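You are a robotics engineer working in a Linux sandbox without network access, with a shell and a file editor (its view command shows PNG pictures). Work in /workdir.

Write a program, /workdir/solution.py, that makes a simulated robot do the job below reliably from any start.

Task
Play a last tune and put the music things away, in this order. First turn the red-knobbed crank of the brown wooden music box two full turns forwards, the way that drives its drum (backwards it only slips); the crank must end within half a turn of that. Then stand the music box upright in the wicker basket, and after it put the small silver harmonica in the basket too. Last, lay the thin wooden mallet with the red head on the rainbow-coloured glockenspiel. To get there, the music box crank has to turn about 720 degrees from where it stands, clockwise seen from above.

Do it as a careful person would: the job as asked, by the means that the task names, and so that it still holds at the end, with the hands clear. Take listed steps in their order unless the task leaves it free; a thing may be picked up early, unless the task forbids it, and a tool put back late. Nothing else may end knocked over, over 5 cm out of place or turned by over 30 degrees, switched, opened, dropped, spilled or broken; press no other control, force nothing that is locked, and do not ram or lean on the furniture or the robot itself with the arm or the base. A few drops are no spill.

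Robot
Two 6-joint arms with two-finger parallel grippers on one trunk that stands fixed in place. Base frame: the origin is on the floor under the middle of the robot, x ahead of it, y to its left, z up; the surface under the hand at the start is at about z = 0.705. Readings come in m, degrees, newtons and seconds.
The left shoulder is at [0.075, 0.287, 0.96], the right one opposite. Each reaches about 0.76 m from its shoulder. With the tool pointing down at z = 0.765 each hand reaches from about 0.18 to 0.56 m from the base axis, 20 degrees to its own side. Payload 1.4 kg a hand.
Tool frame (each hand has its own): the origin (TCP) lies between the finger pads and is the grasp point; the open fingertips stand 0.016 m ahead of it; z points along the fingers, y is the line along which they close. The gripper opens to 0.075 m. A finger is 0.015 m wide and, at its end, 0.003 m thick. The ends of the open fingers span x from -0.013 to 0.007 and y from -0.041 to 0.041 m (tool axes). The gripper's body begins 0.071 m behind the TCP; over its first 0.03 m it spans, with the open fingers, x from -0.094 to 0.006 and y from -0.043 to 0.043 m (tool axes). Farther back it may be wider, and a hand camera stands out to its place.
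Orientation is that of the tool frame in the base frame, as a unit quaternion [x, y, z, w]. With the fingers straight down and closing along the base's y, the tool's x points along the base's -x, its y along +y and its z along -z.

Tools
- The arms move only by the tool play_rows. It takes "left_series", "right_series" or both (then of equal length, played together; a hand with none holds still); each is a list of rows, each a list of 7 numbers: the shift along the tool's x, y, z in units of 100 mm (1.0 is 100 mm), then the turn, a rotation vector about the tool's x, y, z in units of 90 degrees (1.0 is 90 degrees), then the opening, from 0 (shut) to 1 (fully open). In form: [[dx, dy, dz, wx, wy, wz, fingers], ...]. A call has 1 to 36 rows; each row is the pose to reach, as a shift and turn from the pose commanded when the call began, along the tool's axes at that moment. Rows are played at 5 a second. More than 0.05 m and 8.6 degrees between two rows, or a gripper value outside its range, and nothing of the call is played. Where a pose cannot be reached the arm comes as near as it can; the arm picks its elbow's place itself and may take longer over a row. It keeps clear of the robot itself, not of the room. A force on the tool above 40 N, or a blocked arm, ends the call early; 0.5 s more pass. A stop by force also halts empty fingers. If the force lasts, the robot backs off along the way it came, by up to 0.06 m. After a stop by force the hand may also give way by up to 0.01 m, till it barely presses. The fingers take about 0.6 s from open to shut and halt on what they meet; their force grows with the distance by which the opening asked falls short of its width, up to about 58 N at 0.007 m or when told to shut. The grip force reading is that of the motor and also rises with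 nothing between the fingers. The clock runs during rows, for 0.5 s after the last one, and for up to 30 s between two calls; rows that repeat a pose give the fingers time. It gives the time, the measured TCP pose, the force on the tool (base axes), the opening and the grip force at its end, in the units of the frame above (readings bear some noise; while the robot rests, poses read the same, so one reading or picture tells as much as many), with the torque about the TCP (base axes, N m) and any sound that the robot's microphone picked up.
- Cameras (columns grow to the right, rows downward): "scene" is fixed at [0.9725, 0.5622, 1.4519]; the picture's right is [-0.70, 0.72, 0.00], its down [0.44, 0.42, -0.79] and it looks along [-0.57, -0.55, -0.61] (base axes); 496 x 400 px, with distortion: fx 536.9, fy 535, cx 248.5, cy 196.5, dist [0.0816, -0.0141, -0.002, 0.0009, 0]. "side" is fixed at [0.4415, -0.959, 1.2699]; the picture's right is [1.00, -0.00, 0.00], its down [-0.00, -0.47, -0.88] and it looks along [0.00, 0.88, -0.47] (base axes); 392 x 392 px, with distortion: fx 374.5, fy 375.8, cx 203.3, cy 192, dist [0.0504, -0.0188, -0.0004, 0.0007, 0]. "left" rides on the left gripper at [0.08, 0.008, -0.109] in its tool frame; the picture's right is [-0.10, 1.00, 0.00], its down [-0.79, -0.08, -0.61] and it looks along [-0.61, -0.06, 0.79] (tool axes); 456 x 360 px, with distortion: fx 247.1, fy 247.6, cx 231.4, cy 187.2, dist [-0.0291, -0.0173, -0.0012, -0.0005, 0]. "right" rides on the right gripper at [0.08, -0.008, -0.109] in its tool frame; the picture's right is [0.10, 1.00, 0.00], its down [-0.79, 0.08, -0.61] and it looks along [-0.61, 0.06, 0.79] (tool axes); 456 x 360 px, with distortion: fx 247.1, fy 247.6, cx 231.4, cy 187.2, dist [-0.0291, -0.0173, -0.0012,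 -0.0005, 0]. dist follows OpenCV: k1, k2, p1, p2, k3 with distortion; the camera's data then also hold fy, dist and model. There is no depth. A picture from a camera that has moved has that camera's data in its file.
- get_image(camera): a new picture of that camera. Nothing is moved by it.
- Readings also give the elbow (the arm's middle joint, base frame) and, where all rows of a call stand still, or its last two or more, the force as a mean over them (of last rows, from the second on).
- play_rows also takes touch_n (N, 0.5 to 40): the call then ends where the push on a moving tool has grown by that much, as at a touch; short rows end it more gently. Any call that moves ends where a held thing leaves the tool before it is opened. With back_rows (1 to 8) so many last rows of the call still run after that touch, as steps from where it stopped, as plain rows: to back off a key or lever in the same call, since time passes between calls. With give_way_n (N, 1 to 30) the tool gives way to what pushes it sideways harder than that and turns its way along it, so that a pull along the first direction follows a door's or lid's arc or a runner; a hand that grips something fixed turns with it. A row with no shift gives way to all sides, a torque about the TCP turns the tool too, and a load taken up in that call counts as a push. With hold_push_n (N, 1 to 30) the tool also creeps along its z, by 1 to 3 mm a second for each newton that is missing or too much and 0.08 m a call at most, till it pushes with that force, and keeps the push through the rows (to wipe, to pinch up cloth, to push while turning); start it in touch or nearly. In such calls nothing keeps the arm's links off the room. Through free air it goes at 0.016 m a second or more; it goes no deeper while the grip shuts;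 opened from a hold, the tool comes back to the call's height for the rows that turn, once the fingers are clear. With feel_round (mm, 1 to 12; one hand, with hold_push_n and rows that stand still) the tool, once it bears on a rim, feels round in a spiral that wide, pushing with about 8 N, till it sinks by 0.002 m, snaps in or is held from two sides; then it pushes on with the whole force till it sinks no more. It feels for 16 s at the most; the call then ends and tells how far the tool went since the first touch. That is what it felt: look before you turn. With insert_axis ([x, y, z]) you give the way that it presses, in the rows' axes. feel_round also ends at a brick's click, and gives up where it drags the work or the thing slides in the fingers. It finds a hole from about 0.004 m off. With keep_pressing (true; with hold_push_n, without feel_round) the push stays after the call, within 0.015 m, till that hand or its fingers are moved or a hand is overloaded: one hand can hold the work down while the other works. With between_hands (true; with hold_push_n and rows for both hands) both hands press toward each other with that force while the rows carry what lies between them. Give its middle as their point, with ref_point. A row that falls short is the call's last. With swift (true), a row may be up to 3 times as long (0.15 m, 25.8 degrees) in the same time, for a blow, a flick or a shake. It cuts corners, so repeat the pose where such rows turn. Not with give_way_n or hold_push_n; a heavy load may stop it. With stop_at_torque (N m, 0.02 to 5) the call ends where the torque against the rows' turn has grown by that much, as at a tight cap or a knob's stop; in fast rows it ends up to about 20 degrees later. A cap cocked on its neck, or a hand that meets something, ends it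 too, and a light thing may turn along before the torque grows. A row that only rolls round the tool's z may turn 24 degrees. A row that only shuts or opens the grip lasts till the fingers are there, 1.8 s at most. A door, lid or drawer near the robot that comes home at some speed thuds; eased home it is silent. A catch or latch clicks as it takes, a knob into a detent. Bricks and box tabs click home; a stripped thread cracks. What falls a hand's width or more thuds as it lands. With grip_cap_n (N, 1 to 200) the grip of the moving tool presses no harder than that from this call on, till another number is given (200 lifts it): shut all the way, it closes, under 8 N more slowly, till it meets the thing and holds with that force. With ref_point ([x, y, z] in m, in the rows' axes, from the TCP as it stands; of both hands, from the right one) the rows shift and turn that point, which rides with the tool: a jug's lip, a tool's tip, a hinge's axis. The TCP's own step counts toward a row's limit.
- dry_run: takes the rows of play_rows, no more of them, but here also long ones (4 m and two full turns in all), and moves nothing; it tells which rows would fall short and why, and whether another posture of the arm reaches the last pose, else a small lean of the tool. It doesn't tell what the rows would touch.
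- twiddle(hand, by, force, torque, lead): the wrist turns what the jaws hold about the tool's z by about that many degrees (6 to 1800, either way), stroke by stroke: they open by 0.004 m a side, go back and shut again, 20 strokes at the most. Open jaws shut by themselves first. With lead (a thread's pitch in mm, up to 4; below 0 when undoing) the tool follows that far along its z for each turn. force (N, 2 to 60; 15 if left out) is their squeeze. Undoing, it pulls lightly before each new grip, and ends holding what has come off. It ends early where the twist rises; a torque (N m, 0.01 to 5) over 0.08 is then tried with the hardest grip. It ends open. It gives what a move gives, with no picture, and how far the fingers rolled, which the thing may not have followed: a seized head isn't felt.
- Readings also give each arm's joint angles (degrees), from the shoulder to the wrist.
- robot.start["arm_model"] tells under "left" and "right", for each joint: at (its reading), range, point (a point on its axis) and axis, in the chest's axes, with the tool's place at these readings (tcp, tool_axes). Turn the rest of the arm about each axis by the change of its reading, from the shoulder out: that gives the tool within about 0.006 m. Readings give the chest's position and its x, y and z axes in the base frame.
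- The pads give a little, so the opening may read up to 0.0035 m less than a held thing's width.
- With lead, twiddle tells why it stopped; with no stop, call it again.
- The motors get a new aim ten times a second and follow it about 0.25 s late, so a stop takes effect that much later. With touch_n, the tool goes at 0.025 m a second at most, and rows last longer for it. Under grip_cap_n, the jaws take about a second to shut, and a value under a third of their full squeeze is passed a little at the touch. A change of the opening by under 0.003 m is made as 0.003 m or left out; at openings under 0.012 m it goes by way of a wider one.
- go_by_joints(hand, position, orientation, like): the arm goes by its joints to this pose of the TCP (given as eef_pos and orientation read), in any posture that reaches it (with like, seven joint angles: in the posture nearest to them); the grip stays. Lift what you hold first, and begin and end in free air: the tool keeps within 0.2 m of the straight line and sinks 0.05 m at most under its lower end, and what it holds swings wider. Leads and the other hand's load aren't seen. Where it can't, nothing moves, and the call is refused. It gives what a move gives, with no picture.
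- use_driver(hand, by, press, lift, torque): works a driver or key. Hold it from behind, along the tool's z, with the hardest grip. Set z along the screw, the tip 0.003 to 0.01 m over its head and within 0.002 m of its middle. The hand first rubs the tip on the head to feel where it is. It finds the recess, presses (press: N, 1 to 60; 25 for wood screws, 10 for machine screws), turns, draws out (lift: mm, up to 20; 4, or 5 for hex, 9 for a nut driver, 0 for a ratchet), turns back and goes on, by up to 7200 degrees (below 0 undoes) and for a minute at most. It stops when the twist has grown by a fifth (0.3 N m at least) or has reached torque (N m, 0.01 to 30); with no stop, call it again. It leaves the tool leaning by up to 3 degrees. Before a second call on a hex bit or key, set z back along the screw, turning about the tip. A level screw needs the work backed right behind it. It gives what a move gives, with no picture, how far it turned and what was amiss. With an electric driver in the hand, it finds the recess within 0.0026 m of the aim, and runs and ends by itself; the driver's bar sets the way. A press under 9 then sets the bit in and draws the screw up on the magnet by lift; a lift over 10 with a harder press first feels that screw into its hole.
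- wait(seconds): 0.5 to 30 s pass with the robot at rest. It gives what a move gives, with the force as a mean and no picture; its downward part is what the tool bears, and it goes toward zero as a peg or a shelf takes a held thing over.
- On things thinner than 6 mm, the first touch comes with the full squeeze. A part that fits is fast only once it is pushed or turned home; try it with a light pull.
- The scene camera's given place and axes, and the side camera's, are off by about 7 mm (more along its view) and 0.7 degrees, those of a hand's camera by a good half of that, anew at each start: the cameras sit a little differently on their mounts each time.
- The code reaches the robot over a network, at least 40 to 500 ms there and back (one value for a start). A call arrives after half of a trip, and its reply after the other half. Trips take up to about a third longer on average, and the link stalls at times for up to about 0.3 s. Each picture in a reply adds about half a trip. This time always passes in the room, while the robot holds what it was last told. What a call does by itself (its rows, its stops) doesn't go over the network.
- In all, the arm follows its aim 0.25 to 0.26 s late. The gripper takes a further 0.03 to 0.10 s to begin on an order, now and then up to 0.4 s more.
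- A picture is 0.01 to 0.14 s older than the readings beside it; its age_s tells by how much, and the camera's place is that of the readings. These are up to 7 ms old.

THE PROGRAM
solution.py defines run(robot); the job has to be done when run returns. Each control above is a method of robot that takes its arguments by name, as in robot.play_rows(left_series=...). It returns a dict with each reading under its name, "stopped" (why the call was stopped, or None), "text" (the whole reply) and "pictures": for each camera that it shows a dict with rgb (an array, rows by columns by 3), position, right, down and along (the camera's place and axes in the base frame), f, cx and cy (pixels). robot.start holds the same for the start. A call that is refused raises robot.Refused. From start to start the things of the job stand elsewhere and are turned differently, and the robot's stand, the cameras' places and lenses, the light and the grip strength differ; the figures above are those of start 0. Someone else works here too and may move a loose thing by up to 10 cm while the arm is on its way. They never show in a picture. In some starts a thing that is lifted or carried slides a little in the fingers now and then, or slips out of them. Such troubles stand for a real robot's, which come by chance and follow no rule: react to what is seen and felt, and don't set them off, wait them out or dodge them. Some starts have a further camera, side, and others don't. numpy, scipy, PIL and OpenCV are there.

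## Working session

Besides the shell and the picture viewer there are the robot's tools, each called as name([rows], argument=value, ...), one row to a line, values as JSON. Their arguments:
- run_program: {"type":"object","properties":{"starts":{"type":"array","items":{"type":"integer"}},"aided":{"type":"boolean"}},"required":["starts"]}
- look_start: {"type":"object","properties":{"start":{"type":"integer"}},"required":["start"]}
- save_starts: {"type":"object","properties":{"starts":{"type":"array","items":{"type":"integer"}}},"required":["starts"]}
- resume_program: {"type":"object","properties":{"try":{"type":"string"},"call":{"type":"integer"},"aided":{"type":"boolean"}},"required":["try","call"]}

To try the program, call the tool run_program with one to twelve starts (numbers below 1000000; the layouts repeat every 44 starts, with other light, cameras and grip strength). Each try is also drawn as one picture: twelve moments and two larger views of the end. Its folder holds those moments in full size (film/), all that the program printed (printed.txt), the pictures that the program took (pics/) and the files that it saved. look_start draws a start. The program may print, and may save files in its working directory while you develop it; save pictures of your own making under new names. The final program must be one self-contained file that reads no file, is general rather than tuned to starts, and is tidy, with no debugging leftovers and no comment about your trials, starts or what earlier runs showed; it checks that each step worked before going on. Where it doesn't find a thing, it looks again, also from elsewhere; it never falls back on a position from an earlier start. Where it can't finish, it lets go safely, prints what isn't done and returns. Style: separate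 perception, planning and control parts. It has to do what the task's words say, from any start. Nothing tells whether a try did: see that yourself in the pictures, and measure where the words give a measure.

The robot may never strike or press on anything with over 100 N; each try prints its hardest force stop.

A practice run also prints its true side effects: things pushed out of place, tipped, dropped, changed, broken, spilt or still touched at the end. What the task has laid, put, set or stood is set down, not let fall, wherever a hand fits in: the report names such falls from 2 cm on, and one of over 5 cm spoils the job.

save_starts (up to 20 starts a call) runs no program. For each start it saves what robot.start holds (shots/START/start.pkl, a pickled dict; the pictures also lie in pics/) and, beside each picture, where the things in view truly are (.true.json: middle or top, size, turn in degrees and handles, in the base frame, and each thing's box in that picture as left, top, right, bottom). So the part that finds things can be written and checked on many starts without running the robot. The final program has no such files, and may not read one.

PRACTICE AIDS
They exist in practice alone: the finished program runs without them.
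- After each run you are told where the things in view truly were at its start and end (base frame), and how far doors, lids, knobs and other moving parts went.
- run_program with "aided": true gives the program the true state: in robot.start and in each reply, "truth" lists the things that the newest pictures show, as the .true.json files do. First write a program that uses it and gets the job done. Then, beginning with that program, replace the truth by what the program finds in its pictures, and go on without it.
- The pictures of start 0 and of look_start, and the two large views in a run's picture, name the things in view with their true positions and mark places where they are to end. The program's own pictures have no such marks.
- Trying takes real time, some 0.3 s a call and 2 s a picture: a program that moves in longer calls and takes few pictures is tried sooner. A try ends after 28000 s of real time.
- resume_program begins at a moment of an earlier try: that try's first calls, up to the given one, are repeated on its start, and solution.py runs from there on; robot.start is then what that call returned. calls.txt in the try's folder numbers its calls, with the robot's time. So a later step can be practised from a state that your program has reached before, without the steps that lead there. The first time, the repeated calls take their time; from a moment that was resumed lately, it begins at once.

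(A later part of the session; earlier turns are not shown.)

View /workdir/v/a.png

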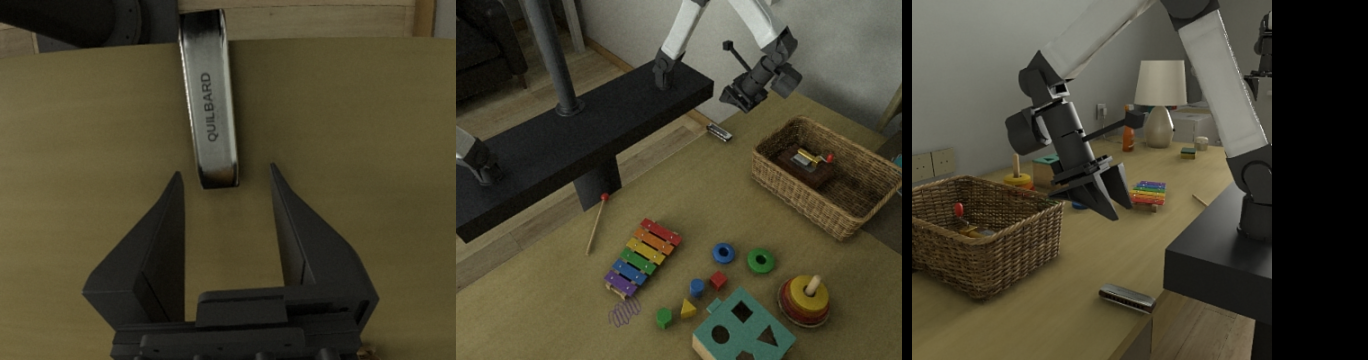

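```bash
cd /workdir; ls; ls dev dev/src; wc -l dev/src/*
```

```text
__pycache__
dev
pics
runs
shots
solution.py
start0
v
dev:
b1.py
ba0.py
base0.py
bl.py
build.sh
cmdt.py
cols.pkl
common.py
core.py
cr.py
det0.pkl
det1.pkl
e1.py
e2.py
e3.py
e4.py
e5.py
er.py
er0.pkl
er1.pkl
err0.pkl
err0.py
err1.pkl
err1.py
f0.txt
f1.txt
fake.py
fit0.py
fits.pkl
fr.py
fr2.py
fr3.py
geo.py
kin.py
lay.py
lib1.py
m1.py
m2.py
m3.py
mean_left.npy
mean_right.npy
mkres.py
mont.py
o0.txt
o1.txt
p1.py
p2.py
p3.py
par.sh
pm.py
q.py
rec.py
ref0.py
replay.py
show.py
snaps
sol_010.py
src
st1.py
st2.py
st2_0.pkl
st2_1.pkl
st3.py
t1.py
t2.py
t3.py
t4.py
t5.py
t6.py
t7.py
t8.py
tr.py
tri.py
vw.py
w1.py

dev/src:
00_head.py
10_geometry.py
15_shapes.py
17_bodies.py
20_kinematics.py
40_vision.py
45_belief.py
47_world.py
50_reach.py
55_plans.py
60_control.py
70_job.py
   11 dev/src/00_head.py
   99 dev/src/10_geometry.py
  110 dev/src/15_shapes.py
   52 dev/src/17_bodies.py
   56 dev/src/20_kinematics.py
  269 dev/src/40_vision.py
   89 dev/src/45_belief.py
  241 dev/src/47_world.py
  158 dev/src/50_reach.py
  293 dev/src/55_plans.py
  106 dev/src/60_control.py
  366 dev/src/70_job.py
 1850 total
```

```bash
cd /workdir; cat dev/src/70_job.py
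```

```text
class Job:
    """Does the steps in their order, looks whether each has worked, and tries again where it has not."""
    WINDING = -720 * DEG
    SLOW, LADEN = 0.01, 0.025

    def __init__(self, robot):
        self.world = World(robot.start)
        self.rig = Rig(robot, self.world)
        self.reach = {side: Reach(self.world, side) for side in self.world.arms}
        self.mover, self.winder = Mover(self.world, self.reach), Winder(self.reach)
        self.fixed = [camera for camera in self.world.cameras if camera not in self.reach]
        self.first_views = [self.world.develop(*item) for item in robot.start["pictures"].items()]
        self.out, self.side = set(self.reach), "right"
        self.carried, self.crank_goal, self.fallen = None, None, set()
        self.basket_offset, self.basket_moves = np.zeros(3), 0

    def steps(self):
        """Each step in words, its method, how often that may be called, and whether it only tidies up."""
        return [("turning the crank twice", self.wind, 18, False),
                ("standing the music box in the basket", lambda: self.put(BOX), 18, False),
                ("putting the harmonica in the basket", lambda: self.put(HARMONICA), 14, False),
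                ("sliding the basket back to its place", self.return_basket, 6, True),
                ("laying the mallet on the glockenspiel", lambda: self.put(MALLET), 14, False),
                ("taking the hands away", self.withdraw, 5, True)]

    def do(self):
        for name in (BASKET, GLOCKENSPIEL, BOX, HARMONICA, MALLET):
            self.world.locate(name, self.first_views)
        stuck = None
        for words, step, tries, tidying in self.steps():
            try:
                if stuck and not tidying:
                    raise Unfinished(f"it has to wait for {stuck}")
                self.persist(step, tries)
            except Unfinished as reason:
                print(f"Not done: {words} ({reason}).")
                stuck = stuck or not tidying and words

    def persist(self, step, tries):
        """Repeat a step until it reports that its aim is met."""
        trouble = "it did not work out"
        for _ in range(tries):
            try:
                self.recover()
                if step():
                    return
            except Setback as setback:
                trouble = str(setback)
                print(f"Trying again: {trouble}.")
        raise Unfinished(trouble)

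    # Looking

    def look_round(self, *needed):
        """Bring all things up to date. Those that are needed are sought with the hands' cameras if they don't show."""
        views = self.rig.views(*self.fixed, *sorted(self.out))
        missing = [name for name in SHAPES if not self.world.locate(name, views) and name in needed]
        for name in missing:
            self.seek(name)
        return views

    def seek(self, name):
        places = [self.world.frame(name)[:3, 3]] if name in self.world.belief.anchors else []
        places += [vector(x, y, TABLE) for y in (0.35, 0.05, -0.05, -0.35) for x in (0.33, 0.6)]
        for place in places:
            views = self.look_at("left" if place[1] > 0 else "right", place, 0.35)
            if self.world.locate(name, views + self.rig.views(*self.fixed), lost=True):
                return
        raise Unfinished(f"the {name} was not found")

    def look_at(self, side, place, distance):
        self.travel(side, self.reach[side].vantage(place, distance), Body.empty(FULL_OPENING))
        return self.rig.views(side)

    def confirm(self, name, views, leeway, must_show=False):
        """Refine a thing's frame, and make sure that it is still about where it was."""
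        before = self.world.frame(name)
        seen = self.world.locate(name, views)
        if not seen and not any(view.camera in self.fixed for view in views):
            seen = self.world.locate(name, views + self.rig.views(*self.fixed))
        distance, angle = apart(before, self.world.frame(name))
        if distance > leeway or angle > 8 * leeway:
            raise Setback(f"the {name} is not where it was")
        if must_show and not seen:
            self.seek(name)
            raise Setback(f"the {name} did not show")

    def read_crank(self, views, middle):
        for _ in range(2):
            if self.world.read_crank(views, middle):
                return
            views = self.look_at(self.side, self.world.frame(BOX)[:3, 3], 0.3) + self.rig.views(*self.fixed)
            if not self.world.locate(BOX, views, lost=True):
                self.seek(BOX)
        raise Setback("the knob did not show")

    # Moving

    def body(self, side):
        name = self.world.held_by(side)
        if name:
            return Body.holding(name, inverse(self.world.tool(side)) @ self.world.frame(name), self.world.widths[side] + LET_GO)
        return Body.empty(self.rig.openings[side] * FULL_OPENING)

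    def rise(self, side):
        body, tool = self.body(side), self.world.tool(side)
        if body.lowest(tool) < CRUISE - 0.02:
            path = self.reach[side].column(tool, body, np.linspace(0, 1, 9)[1:])[0]
            self.rig.follow(side, self.world.arms[side].solve(path), 0.02)

    def park(self, side):
        self.rise(side)
        self.rig.aim_fingers(side, FULL_OPENING)
        self.rig.follow(side, self.reach[side].transit(self.reach[side].parked(), self.body(side)))
        self.out.discard(side)

    def travel(self, side, joints, body):
        """Bring one hand to a posture at cruising height, with the other one out of its way."""
        for other in self.out - {side}:
            self.park(other)
        self.out.add(side)
        self.side = side
        self.rise(side)
        self.rig.follow(side, self.reach[side].transit(joints, body), 0.04 if body.load is None else self.LADEN)

    def descend(self, side, tool, body, height, stride, unload=False):
        """Move over a tool frame, then straight down to this height above it."""
        reach = self.reach[side]
        now = self.world.tool(side)[2, 3] - reach.stance(tool, body.feet)[0][2, 3]
        path = reach.along(shift(np.outer(np.linspace(max(now, height), height, 9), Z)) @ tool, body)
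        self.rig.follow(side, path, stride, unload)

    def check_hold(self, side):
        name = self.world.held_by(side)
        if name and self.world.widths[side] < 0.6 * self.carried.grip.width - 0.002:
            self.world.leave(name, dropped=True)
            self.fallen.add(name)
            raise Setback(f"the {name} left the fingers")

    def recover(self):
        """Get back to where any step can begin: the hands high, and holding only what they are known to hold."""
        for side in sorted(self.out):
            self.check_hold(side)
            if not self.world.held_by(side) and self.rig.openings[side] == 0:
                self.rig.fingers(side, self.world.widths[side] + LET_GO)
            self.rise(side)

    def free_hands(self):
        for side in self.reach:
            if self.world.held_by(side):
                self.set_aside(self.world.held_by(side))

    def withdraw(self):
        self.free_hands()
        for side in sorted(self.out):
            self.park(side)
        return True

    # Taking and setting down

    def close_in(self, name, way):
        """Bring the open fingers around a thing, checking by eye at each stage."""
        side, body = way.side, Body.empty(way.grip.opening)
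        self.rig.aim_fingers(side, way.grip.opening)
        self.travel(side, self.reach[side].above(self.world.frame(name) @ way.approach, body), body)
        self.confirm(name, self.rig.views(side), 0.025, must_show=True)
        for height, stride in ((0.035, 0.02), (0, self.SLOW)):
            self.descend(side, self.world.frame(name) @ way.approach, body, height, stride)
            self.confirm(name, self.rig.views(side), 0.012)
        self.rig.settle(side, self.reach[side].along(self.world.frame(name) @ way.approach, body))

    def pick(self, name, way):
        self.close_in(name, way)
        width = self.rig.fingers(way.side, 0)
        if not way.grip.width - 0.0065 < width < way.grip.width + 0.005:
            self.rig.fingers(way.side, way.grip.opening)
            self.world.leave(name, dropped=True)
            raise Setback(f"the fingers did not shut on the {name} as they should")
        self.world.take(name, way.side, way.grip.frame)
        self.carried = way
        self.rise(way.side)
        self.check_hold(way.side)
        self.world.locate(name, self.rig.views(way.side))

    def grip_as_seen(self, name):
        frame = inverse(self.world.frame(name)) @ self.world.tool(self.carried.side)
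        return Grip(frame, self.carried.grip.width, self.carried.grip.opening)

    def carry_over(self, name, goal):
        side = self.carried.side
        body = self.body(side)
        self.travel(side, self.reach[side].above(goal @ self.grip_as_seen(name).frame, body), body)
        self.check_hold(side)

    def set_down(self, name, goal, host=None):
        """Lower a held thing until it stands, and let go. A goal on a host follows the host."""
        side = self.carried.side
        on_host = inverse(self.world.frame(host)) @ goal if host else None
        for height, stride in ((0.03, 0.015), (-0.005, 0.006)):
            goal = self.world.frame(host) @ on_host if host else goal
            self.descend(side, goal @ self.grip_as_seen(name).frame, self.body(side), height, stride, height < 0)
            self.check_hold(side)
            if host and height > 0:
                self.confirm(host, self.rig.views(side, *self.fixed), 0.02)
        self.rig.fingers(side, self.world.widths[side] + LET_GO)
        self.world.leave(name)
        self.fallen.discard(name)
        self.rise(side)

    def set_aside(self, name, spot=None):
        """Stand a held thing on the table: at the given spot while that is free, else at the easiest one."""
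        side = self.carried.side
        if spot is not None:
            self.carry_over(name, spot)
        self.look_round()
        things = {**self.world.resting(), name: self.world.frame(name)}
        spots = np.vstack([self.mover.spots(name, things)] + ([] if spot is None else [spot[None]]))
        costs = self.mover.place_costs(name, side, self.grip_as_seen(name), spots, things)
        if not np.isfinite(costs).any():
            raise Unfinished(f"there is no room to set the {name} down")
        if spot is None or not np.isfinite(costs[-1]):
            spot = spots[costs.argmin()]
            self.carry_over(name, spot)
        self.set_down(name, spot)

    def deliver(self, name):
        """Take a held thing to its host and set it down there, or aside if the host has no place within reach."""
        side, host = self.carried.side, HOSTS[name]
        goal = self.carried.goal
        for _ in range(3):
            self.carry_over(name, goal)
            before = self.world.frame(host)
            self.look_round()
            way = self.mover.finisher(name, self.world.resting())(side, self.grip_as_seen(name), near=True)
            if not way:
                break
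            goal = self.carried.goal = way.goal
            if apart(before, self.world.frame(host))[0] < 0.02:
                self.carry_over(name, goal)
                return self.set_down(name, goal, host)
        return self.set_aside(name)

    def slide_basket(self, way):
        """Draw the basket along by its rim, and keep count of how far that has taken it from its place."""
        offset, side = (way.goal - self.world.frame(BASKET))[:3, 3], way.side
        self.close_in(BASKET, way)
        if self.rig.fingers(side, 0, force=12) < 0.004:
            raise Setback("the fingers missed the basket's rim")
        self.basket_moves += 1
        before, start = self.world.frame(BASKET), self.world.tool(side)
        tools = shift(np.outer(np.linspace(0, 1, 9)[1:], offset)) @ before @ way.approach
        path = self.reach[side].along(tools, Body.empty(way.grip.width))
        try:
            self.rig.follow(side, path, 0.006)
            self.rig.settle(side, path[-1], 4)
            self.rig.follow(side, [self.world.joints(side)], self.SLOW)
        finally:
            slid = (self.world.tool(side) - start)[:3, 3] * [1, 1, 0]
            self.world.slide(with_basket_moved(self.world.resting(), slid))
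            self.basket_offset += slid
        self.rig.fingers(side, way.grip.opening)
        self.rise(side)
        self.look_round(BASKET)
        slipped = (self.world.frame(BASKET) - before)[:3, 3] * [1, 1, 0] - slid
        if np.linalg.norm(slipped) < np.linalg.norm(slid) + 0.01:
            self.basket_offset += slipped

    # The steps. Each does one piece of work and returns whether its aim is met.

    def wind(self, leeway=14 * DEG):
        if self.world.held_by(self.side):
            return self.set_aside(BOX, self.carried.goal)
        if self.crank_goal is None:
            self.read_crank(self.look_round(BOX, BASKET), 0.0)
            self.crank_goal = self.world.crank + self.WINDING
        if abs(self.world.crank - self.crank_goal) < leeway:
            return True
        things = self.world.resting()
        stroke = self.winder.stroke(things, self.world.crank, self.crank_goal, self.side)
        if stroke and np.isfinite(self.winder.turn_costs(things[BOX][None], things)[0]):
            return self.turn_crank(stroke)
        way = self.mover.staging(BOX, things, self.mover.picks(BOX, things), self.mover.finishes(BOX, self.mover.finisher(BOX, things)),
                                 lambda spots: self.winder.turn_costs(spots, things))
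        if not way:
            raise Setback("the crank is out of reach")
        return self.pick(BOX, way)

    def turn_crank(self, stroke):
        side, body, reach = stroke.side, self.winder.body, self.reach[stroke.side]

        def tools(cranks):
            return self.winder.tools(self.world.frame(BOX), cranks, stroke.flip)

        self.rig.aim_fingers(side, self.winder.OPENING)
        self.travel(side, reach.above(tools(self.world.crank), body), body)
        views = self.rig.views(side)
        self.confirm(BOX, views, 0.025, must_show=True)
        if not self.world.read_crank(views, self.world.crank) or abs(self.world.crank - stroke.cranks[0]) > 12 * DEG:
            self.read_crank(views, self.world.crank)
            raise Setback("the knob is not where it was")
        self.descend(side, tools(self.world.crank), body, 0, self.SLOW)
        self.confirm(BOX, self.rig.views(side), 0.012)
        first, last = self.world.crank, stroke.cranks[-1]
        cranks = np.r_[np.linspace(first, last, len(stroke.cranks)), last + np.sign(first - last) * 8 * DEG]
        try:
            self.rig.follow(side, reach.along(tools(cranks), body), 0.024)
        finally:
            self.world.crank = (first + last) / 2
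            self.world.belief.loosen(BOX, lying(0.003, 3))
        self.rise(side)
        views = self.rig.views(side)
        self.confirm(BOX, views, np.inf)
        self.read_crank(views, self.world.crank)

    def put(self, name):
        host = HOSTS[name]
        if self.world.held_by(self.side):
            if self.carried.goal[2, 3] > TABLE + BASKET_FLOOR / 2:
                return self.deliver(name)
            return self.set_aside(name, self.carried.goal)
        try:
            views = self.look_round(host, name)
        except Unfinished as reason:
            if not self.world.on_host(name):
                raise
            print(f"The {name} went to its place, but that could not be confirmed ({reason}).")
            return True
        if self.world.on_host(name):
            return name not in self.fallen or self.put_anew(name, views)
        if name == BOX:
            self.read_crank(views, self.world.crank)
            if not self.wind(24 * DEG):
                return False
        things = self.world.resting()
        if host == BASKET and self.basket_moves < 3:
            names = [thing for thing in (BOX, HARMONICA)[name != BOX:] if thing in things]
            way = self.mover.basket_aid(names, things, self.basket_offset)
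            if way:
                return self.slide_basket(way)
        way = self.mover.transfer(name, things)
        if not way:
            raise Setback(f"no hand can take the {name} to the {host}")
        return self.pick(name, way)

    def put_anew(self, name, views):
        """Take up a thing that has fallen into its place, if that is easy, so as to set it down properly."""
        self.fallen.remove(name)
        if name == BOX:
            self.world.read_crank(views, self.world.crank)
        way = self.mover.transfer(name, self.world.resting())
        return self.pick(name, way) if way and way.cost < 7 else True

    def return_basket(self):
        if np.linalg.norm(self.basket_offset) <= BASKET_LEEWAY:
            return True
        self.free_hands()
        self.look_round(BASKET)
        for share in (1.0, 0.75):
            way = self.mover.drag(self.world.resting(), -share * self.basket_offset, known_free=True)
            if way:
                return self.slide_basket(way)
        raise Setback("no hand can slide the basket")


def run(robot):
    Job(robot).do()
```

```bash
cd /workdir; cat dev/src/60_control.py
```

```text
# ======================================================================================
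# Control
# ======================================================================================

class Setback(Exception):
    """A step did not go as planned; it may be tried anew."""


class Unfinished(Exception):
    """The job cannot be taken further."""


class Rig:
    """Moves the arms and takes pictures, and passes all that they tell on to the world.

    The soft joints trail their commands. So each command leads by as much as friction holds the joint
    back, and by as much as the joint gives under the music box (per metre of lever)."""
    FRICTION = np.radians([0.15, 0.7, 0.35, 0.2, 0.2, 0.22])
    GIVE = np.radians([0, 3.3, 3.3, 12, 13, 0])
    ROW_UNITS = np.repeat([10, 2 / np.pi], 3)
    MOST_ROWS = 36

    def __init__(self, robot, world):
        self.robot, self.world = robot, world
        self.aims = {side: self._as_read(side) for side in world.arms}
        self.leads = {side: np.zeros(6) for side in world.arms}
        self.openings = dict.fromkeys(world.arms, 1.0)

    def _as_read(self, side, offset=0):
        return self.world.arms[side].pose(self.world.belief.joints[side] + offset)

    def _support(self, side, joints):
        """What the commands need on top for the joints to bear their load."""
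        if self.world.held_by(side) != BOX:
            return np.zeros_like(joints)
        middle = carry(inverse(self.world.tool(side)) @ self.world.frame(BOX), [0.035 * Z])
        nudged = heights(self.world.arms[side].pose(joints[..., None, :] + 1e-4 * np.eye(7, 6, -1)), middle)[..., 0]
        return self.GIVE * (nudged[..., 1:] - nudged[..., :1]) / 1e-4

    def _play(self, side, tools, **options):
        """Command a row of tool frames. Returns whether all were within reach."""
        twists = to_twist(inverse(self.aims[side]) @ tools)
        rows = [[*(twist * self.ROW_UNITS).tolist(), self.openings[side]] for twist in twists]
        try:
            readings = self.robot.play_rows(**{f"{side}_series": rows}, **options)
        except self.robot.Refused as refusal:
            self.aims[side] = self._as_read(side)
            raise Setback(f"a move was refused: {refusal}") from None
        self.world.feel(readings)
        if readings["stopped"]:
            self.aims[side], self.leads[side] = self._as_read(side), np.zeros(6)
            raise Setback(f"the {side} arm was {readings['stopped']}")
        reached = "out of reach" not in readings["text"] and apart(tools[-1], self._as_read(side))[0] < 0.06
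        offset = self.leads[side] + self._support(side, self.world.belief.joints[side])
        self.aims[side] = tools[-1] if reached else self._as_read(side, offset)
        return reached

    def follow(self, side, path, stride=0.04, unload=False, extra=0):
        """Go through a row of true joint angles, in steps of about this length. When unloading, the weight of a
        held thing is by and by left to what it stands on."""
        arm, belief = self.world.arms[side], self.world.belief
        path = np.vstack([belief.joints[side], (path - belief.error(side)).clip(arm.low + DEG, arm.high - DEG)])
        path = resample(path, np.abs(np.diff(path, axis=0)).max(1) / 0.005)
        leads = [self.leads[side]]
        for step in np.diff(path, axis=0):
            leads.append(np.clip(leads[-1] + 3 * step, -self.FRICTION, self.FRICTION))
        self.leads[side] = leads[-1]
        progress = np.linspace(0, 1, len(path))[:, None]
        commands = path + leads + (1 - unload * progress) * self._support(side, path) + progress * extra
        commands[0] = arm.solve(self.aims[side])
        distance, angle = apart(arm.pose(commands[:-1]), arm.pose(commands[1:]))
        commands = resample(commands, np.maximum(distance / stride, angle / min(8 * DEG, 5 * stride)))
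        tools = arm.pose(np.vstack([commands[1:], commands[-1]]))
        for first in range(0, len(tools), self.MOST_ROWS):
            if not self._play(side, tools[first:first + self.MOST_ROWS]):
                if apart(arm.pose(path[-1]), self._as_read(side))[0] > 0.01:
                    raise Setback(f"the {side} arm fell short")
                break

    def settle(self, side, joints, tries=2):
        """Take out what is left between the tool and the place that these joint angles give it."""
        extra = 0
        for _ in range(tries):
            if apart(self.world.arms[side].pose(joints), self.world.tool(side))[0] < 0.003:
                break
            self.follow(side, [joints], 0.01, extra=extra)
            extra = np.clip(extra + joints - self.world.joints(side), -8 * DEG, 8 * DEG)

    def aim_fingers(self, side, width):
        """Have the fingers go to a width during the next move."""
        self.openings[side] = min(width / FULL_OPENING, 1.0)

    def fingers(self, side, width, force=200):
        self.aim_fingers(side, width)
        self._play(side, np.array([self.aims[side]] * 3), grip_cap_n=force)
        return self.world.widths[side]

    def views(self, *cameras):
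        return [self.world.develop(camera, self.robot.get_image(camera=camera)["pictures"][camera]) for camera in cameras]


def resample(path, lengths):
    """Points along a path, evenly spaced and at most 1 apart, given the length of each of its pieces."""
    marks = np.r_[0, np.cumsum(lengths + 1e-9)]
    places = np.linspace(0, marks[-1], int(marks[-1]) + 2)
    return np.stack([np.interp(places, marks, column) for column in path.T], 1)
```

```bash
cd /workdir; cat dev/src/55_plans.py
```

```text
# ======================================================================================
# Planning: where to take hold of things, where to set them down, and how to turn the crank
# ======================================================================================

@dataclass(frozen=True, eq=False)
class Grip:
    """The tool's frame in a thing's frame, the width that it holds and the opening with which it comes."""
    frame: np.ndarray
    width: float
    opening: float
    cost: float = 0.0


def box_grips():
    """The wooden case is wider than the jaws, so the box is held by its gear housing."""
    grips = [Grip(shift([0.026, 0.011, 0.074]) @ downward(0, tilt * DEG), 0.0295, 0.052, cost)
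             for tilt, cost in ((10, 0), (25, 0.1), (38, 0.3), (48, 0.7))]
    return grips + [Grip(shift([0.028, 0.011, 0.076]) @ downward(np.pi, 8 * DEG), 0.0295, 0.052, 0.4)]


def rod_grips(middle, offsets, width, opening, gap):
    """Grips across a long thing, with the fingertips this far above the table."""
    grips = []
    for offset, tilt, yaw in zip(*grid(offsets, np.radians([0, 15, 30, -12, -24]), [0, np.pi])):
        frame = downward(yaw, tilt)
        place = shift([middle + offset, 0, gap - carry(frame, finger_tips(0))[:, 2].min()])
        grips.append(Grip(place @ frame, width, opening, (offset / 0.04) ** 2 + (tilt / (45 * DEG)) ** 2))
    return sorted(grips, key=lambda grip: grip.cost)


def rim_grips():
    frames = []
    for quarter, along, flip in zip(*grid(range(4), np.linspace(-1, 1, 9), BOTH)):
        depth, length = np.roll(BASKET_INSIDE, quarter)
        frames.append(turn(Z, quarter * np.pi / 2) @ shift([depth + 0.018, along * (length - 0.025), 0.118])
                      @ downward(flip * np.pi / 2))
    return [Grip(frame, 0.018, 0.056) for frame in frames]


GRIPS = {BOX: box_grips(), BASKET: rim_grips(),
         HARMONICA: rod_grips(0, [0, -0.02, 0.02, -0.036, 0.036], 0.0245, 0.054, 0.003),
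         MALLET: rod_grips(0.035, [0, -0.025, 0.015], 0.007, 0.04, 0.0)}
# Light things line up with the jaws, so the hand may come at them a little askew, at a cost.
SKEWS = [(np.eye(4), 0.0)] + [(turn(axis, sign * angle * DEG), 1.0) for axis, angle in ((X, 15), (Z, 20)) for sign in BOTH]
# By how much the hand may lean away from a grip to reach it: with ease, and at the most.
PICK_LEAN = {BOX: np.radians([9, 24]), HARMONICA: np.radians([9, 22]), MALLET: np.radians([15, 34]), BASKET: np.radians([14, 32])}
PLACE_LEAN = {BOX: np.radians([8, 18]), HARMONICA: np.radians([16, 34]), MALLET: np.radians([24, 50])}
LET_GO = 0.016
BASKET_LEEWAY = 0.035


@dataclass
class Way:
    """A hand and a grip, the frame in which it comes (in the thing's frame), and where the thing goes."""
    cost: float
    side: str
    grip: Grip
    approach: np.ndarray = None
    goal: np.ndarray = None


def cheapest(ways):
    return min((way for way in ways if way and np.isfinite(way.cost)), key=lambda way: way.cost, default=None)


def obstacles_of(things, *ignored):
    return TRUNK + [(frame @ piece, half) for name, frame in things.items() if name not in ignored
                    for piece, half in SLABS[name]]


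def with_basket_moved(things, offset):
    return {name: shift(offset) @ frame if within(things[BASKET], BASKET_INSIDE, [frame[:3, 3]])[0] else frame
            for name, frame in things.items()}


def goals(name, host):
    """Frames in which a thing is in the basket or on the glockenspiel, and what speaks against each."""
    if name == MALLET:
        y, yaw, flip = grid([0, -0.008, 0.008, -0.016, 0.016], np.radians([0, -12, 12]), [0, np.pi])
        return host @ level(-0.018 * np.cos(flip), y, BAR_TOP, yaw + flip), (y / 0.012) ** 2 + (yaw / (20 * DEG)) ** 2
    x, y, yaw = grid(np.arange(-0.12, 0.121, 0.015), np.arange(-0.064, 0.065, 0.016), np.arange(0, 360, 15) * DEG)
    frames = np.random.default_rng(0).permutation(level(x, y, BASKET_FLOOR, yaw))
    frames = frames[within(np.eye(4), BASKET_INSIDE - 0.008, carry(frames, slab_points(SLABS[name][:1]))).all(1)]
    return host @ frames, np.zeros(len(frames))


class Mover:
    """Plans how things are moved, by rating many grips and places. `things` maps names to frames."""
    STAGING_COST, NO_ROOM_COST = 2.5, 12.0

    def __init__(self, world, reach):
        self.world, self.reach = world, reach

    def grips(self, name):
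        """The grips of a thing; of the box, those in whose way the knob does not stand."""
        def unblocked(grip):
            x, y, _ = carry(inverse(grip.frame), [knob_place(self.world.crank)])[0]
            return x > 0.02 or abs(y) + KNOB_RADIUS < grip.opening / 2 or abs(y) > grip.opening / 2 + 0.024

        return [grip for grip in GRIPS[name] if name != BOX or unblocked(grip)]

    def pick_costs(self, name, side, opening, tools, things):
        return self.reach[side].rate(tools, Body.empty(opening), obstacles_of(things, name), PICK_LEAN[name])

    def place_costs(self, name, side, grip, frames, things, keep=None):
        body = Body.holding(name, inverse(grip.frame), grip.width + LET_GO)
        obstacles = obstacles_of(things, name, *[GLOCKENSPIEL] * (name == MALLET))
        return self.reach[side].rate(frames @ grip.frame, body, obstacles, PLACE_LEAN[name], keep)

    def picks(self, name, things):
        """All ways to take hold of a thing where it is, the best first."""
        options = []
        for grip in self.grips(name):
            for skew, cost in SKEWS if name in (HARMONICA, MALLET) else SKEWS[:1]:
                approach, tips = shift(grip.frame[:3, 3]) @ skew @ shift(-grip.frame[:3, 3]) @ grip.frame, finger_tips(grip.opening)
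                approach[2, 3] += carry(grip.frame, tips)[:, 2].min() - carry(approach, tips)[:, 2].min()
                options.append((grip, approach, grip.cost + cost))
        ways = []
        for side in self.reach:
            for opening in sorted({grip.opening for grip, _, _ in options}):
                alike = [option for option in options if option[0].opening == opening]
                costs = self.pick_costs(name, side, opening, things[name] @ [option[1] for option in alike], things)
                ways += [Way(cost + extra, side, grip, approach)
                         for cost, (grip, approach, extra) in zip(costs, alike) if np.isfinite(cost)]
        return sorted(ways, key=lambda way: way.cost)

    def room_for_harmonica(self, things):
        """A function that tells what it will cost to add the harmonica, with the box in a given frame."""
        things = {name: frame for name, frame in things.items() if name != BOX}
        frames, options = goals(HARMONICA, things[BASKET])[0], []
        for side, reach in self.reach.items():
            for grip in [grip for grip in GRIPS[HARMONICA] if grip.frame[0, 3] == 0 and grip.frame[0, 2] >= 0 < grip.frame[1, 1]]:
                costs = grip.cost + self.place_costs(HARMONICA, side, grip, frames, things, 200)
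                body, fine = Body.holding(HARMONICA, inverse(grip.frame), grip.width + LET_GO), np.flatnonzero(costs < 6)[:50]
                if len(fine):
                    options.append((costs[fine], reach.column(frames[fine] @ grip.frame, body, np.array([0, 0.3]))[0], body))

        def cost_with(box):
            solids = [(box @ piece, half) for piece, half in SLABS[BOX]]
            return min([np.maximum(costs, gap_cost(clearance(tools, body.balls, solids).min(1))).min()
                        for costs, tools, body in options] + [self.NO_ROOM_COST])

        return cost_with, min([costs.min() for costs, _, _ in options] + [self.NO_ROOM_COST])

    def finisher(self, name, things):
        """A function that gives the best way for a hand and a grip to set a thing on its host, or None."""
        frames, against = goals(name, things[HOSTS[name]])
        room, least = self.room_for_harmonica(things) if name == BOX else (lambda frame: 0, 0)
        room_at = functools.cache(lambda i: room(frames[i]))

        @functools.cache
        def finish(side, grip, near=None):
            costs = against + self.place_costs(name, side, grip, frames, things, 250)
            if near:
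                distance, angle = apart(frames @ grip.frame, self.world.tool(side))
                costs += 2 * distance + 0.3 * angle
            best = Way(np.inf, side, grip)
            for i in np.argsort(costs)[:100]:
                if not costs[i] + least < best.cost - 0.1:
                    break
                best = cheapest([best, Way(costs[i] + room_at(i), side, grip, goal=frames[i])])
            return cheapest([best])

        return finish

    def finishes(self, name, finish):
        """The ways to set a thing on its host with its plainest grips, the best first."""
        ways = [finish(side, grip) for side in self.reach for grip in self.grips(name)[:14]]
        return sorted(filter(None, ways), key=lambda way: way.cost + way.grip.cost)

    def spots(self, name, things):
        """Frames in which a thing would stand free on the table."""
        random = np.random.default_rng(0)
        frames = level(*random.uniform((0.25, -0.45), (0.56, 0.45), (8000, 2)).T, TABLE, random.uniform(0, 2 * np.pi, 8000))
        outline = slab_points(SLABS[name][:1 if name == BOX else None], 0.04)
        places = carry(frames, outline)
        free = self.world.on_table(places) & (self.world.bare(places) | within(things[name], 0.12, places))
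        frames = frames[free.all(1) & ~within(things[BASKET], BASKET_OUTSIDE, frames[:, :3, 3])]
        return frames[clearance(frames, np.c_[outline, np.zeros(len(outline))], obstacles_of(things, name)) > 0.015][:400]

    def staging(self, name, things, picks, finishes, further=None):
        """The best way to move a thing to a spot on the table from which it can be taken to its host."""
        spots = self.spots(name, things)
        onward = np.min([way.cost + way.grip.cost + self.pick_costs(name, way.side, way.grip.opening, spots @ way.grip.frame, things)
                         for way in finishes[:6]] + [np.full(len(spots), 30.0 if further else np.inf)], 0)
        onward += self.STAGING_COST + (further(spots) if further else 0)
        ways = []
        for pick in picks[:6] if len(spots) else ():
            costs = pick.cost + onward + self.place_costs(name, pick.side, pick.grip, spots, things)
            ways.append(Way(costs.min(), pick.side, pick.grip, pick.approach, spots[costs.argmin()]))
        return cheapest(ways)

    def transfer(self, name, things):
        """The best next move of a thing: to its host, or to a spot from which it can be taken there."""
        picks, finish, best = self.picks(name, things), self.finisher(name, things), None
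        for pick in picks[:40]:
            if best and pick.cost > best.cost - 0.2:
                break
            way = finish(pick.side, pick.grip)
            best = cheapest([best, way and Way(pick.cost + way.cost, pick.side, pick.grip, pick.approach, way.goal)])
        if picks and not (best and best.cost < picks[0].cost + self.STAGING_COST):
            best = cheapest([best, self.staging(name, things, picks, self.finishes(name, finish))])
        return best

    def drag(self, things, offset, known_free=False):
        """The best way to slide the basket by its rim, pulling as nearly in line with its middle as can be."""
        basket, moved = things[BASKET], with_basket_moved(things, offset)
        outline = slab_points(SLABS[BASKET], 0.03)
        swept = carry(shift(np.outer([0.5, 1], offset)) @ basket, outline).reshape(-1, 3)
        swept = swept[~within(basket, BASKET_OUTSIDE + 0.012, swept)]
        others = obstacles_of({name: frame for name, frame in things.items() if moved[name] is frame})
        if not (known_free or self.world.bare(swept).all()) or clearance(np.eye(4), np.c_[swept, np.zeros(len(swept))], others) < 0.012:
            return None
        tools = basket @ [grip.frame for grip in GRIPS[BASKET]]
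        lever = np.cross(tools[:, :3, 3] - basket[:3, 3], unit(offset))[:, 2]
        ways = []
        for side in self.reach:
            costs = (lever / 0.05) ** 2 + np.maximum(self.pick_costs(BASKET, side, 0.056, tools, things),
                                                     self.pick_costs(BASKET, side, 0.056, shift(offset) @ tools, moved))
            grip = GRIPS[BASKET][costs.argmin()]
            ways.append(Way(costs.min(), side, grip, grip.frame, moved[BASKET]))
        return cheapest(ways)

    def basket_aid(self, names, things, so_far):
        """A slide of the basket that makes these things much easier to put in, or None. The basket may be
        too far off for the hands, or leave them no room next to a thing."""
        def pick_cost(state):
            return sum(min([way.cost for way in self.picks(name, state)[:1]] + [self.NO_ROOM_COST]) for name in names)

        def place_cost(state):
            ways = self.finishes(names[0], self.finisher(names[0], state))
            return ways[0].cost + ways[0].grip.cost if ways else 2 * self.NO_ROOM_COST

        picking, placing = pick_cost(things), place_cost(things)
        basket, options = things[BASKET], []
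        nearer = unit(min((reach.arm.points[0, :2] - basket[:2, 3] for reach in self.reach.values()), key=np.linalg.norm))
        for distance, angle in zip(*grid([BASKET_LEEWAY - 0.005, 0.06, 0.085, 0.11], np.arange(0, 360, 22.5) * DEG)):
            offset = distance * turn(Z, yaw_of(basket) + angle)[:3, 0]
            effort = 1.5 + 10 * distance + 1.5 * (np.linalg.norm(so_far + offset) > BASKET_LEEWAY)
            relief = placing * min(offset[:2] @ nearer / 0.07, 1)
            way = self.drag(things, offset) if effort < max(relief, 0) + picking * (picking > 2) else None
            if way:
                cost = effort + 0.5 * way.cost + pick_cost(with_basket_moved(things, offset))
                options.append((cost - relief, cost, offset, way))
        best, least = None, picking + placing
        for _, cost, offset, way in sorted(options, key=lambda option: option[0])[:10]:
            if cost + 0.3 < least:
                cost += place_cost(with_basket_moved(things, offset))
                if cost < least:
                    best, least = way, cost
        return best


@dataclass
class Stroke:
    side: str
    cranks: np.ndarray
    flip: float


class Winder:
    """Plans strokes in which the knob rides between the half open fingers."""
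    KNOB_IN_TOOL, OPENING, LAG = np.array([-0.01, 0, 0.003]), 0.0315, 17 * DEG

    def __init__(self, reach):
        self.reach = reach
        self.body = Body(hand_balls(self.OPENING), self.KNOB_IN_TOOL[None])

    def tools(self, box, cranks, flip):
        return box @ shift(knob_place(cranks)) @ downward(cranks + flip) @ shift(-self.KNOB_IN_TOOL)

    def _costs(self, side, boxes, cranks, flip, things):
        tools = self.tools(boxes[:, None], cranks, flip).reshape(-1, 4, 4)
        return self.reach[side].rate(tools, self.body, obstacles_of(things, BOX), np.radians([20, 42])).reshape(len(boxes), len(cranks))

    def turn_costs(self, boxes, things):
        """How hard the worst stretch of a full turn is for a box in each of these frames."""
        cranks = np.arange(0, 360, 30) * DEG
        costs = np.array([self._costs(side, boxes, cranks, flip, things) for side in self.reach for flip in (0, np.pi)])
        return np.maximum(costs, np.roll(costs, 1, -1)).min(0).max(-1)

    def stroke(self, things, crank, goal, last_side):
        """The stroke that takes the knob farthest toward a crank angle, or None."""
        span = min(abs(goal - crank) + self.LAG, 220 * DEG)
        steps = np.linspace(0, span, int(span / (6 * DEG)) + 2)
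        cranks, best, most = crank + np.sign(goal - crank) * steps, None, 0
        for side in self.reach:
            for flip in (0, np.pi):
                costs = np.maximum.accumulate(self._costs(side, things[BOX][None], cranks, flip, things)[0])
                gains = (steps - self.LAG) / (1 + 0.2 * costs) * (1 if side == last_side else 0.5)
                if gains.max() > most:
                    best, most = Stroke(side, cranks[:gains.argmax() + 1], flip), gains.max()
        return best
```

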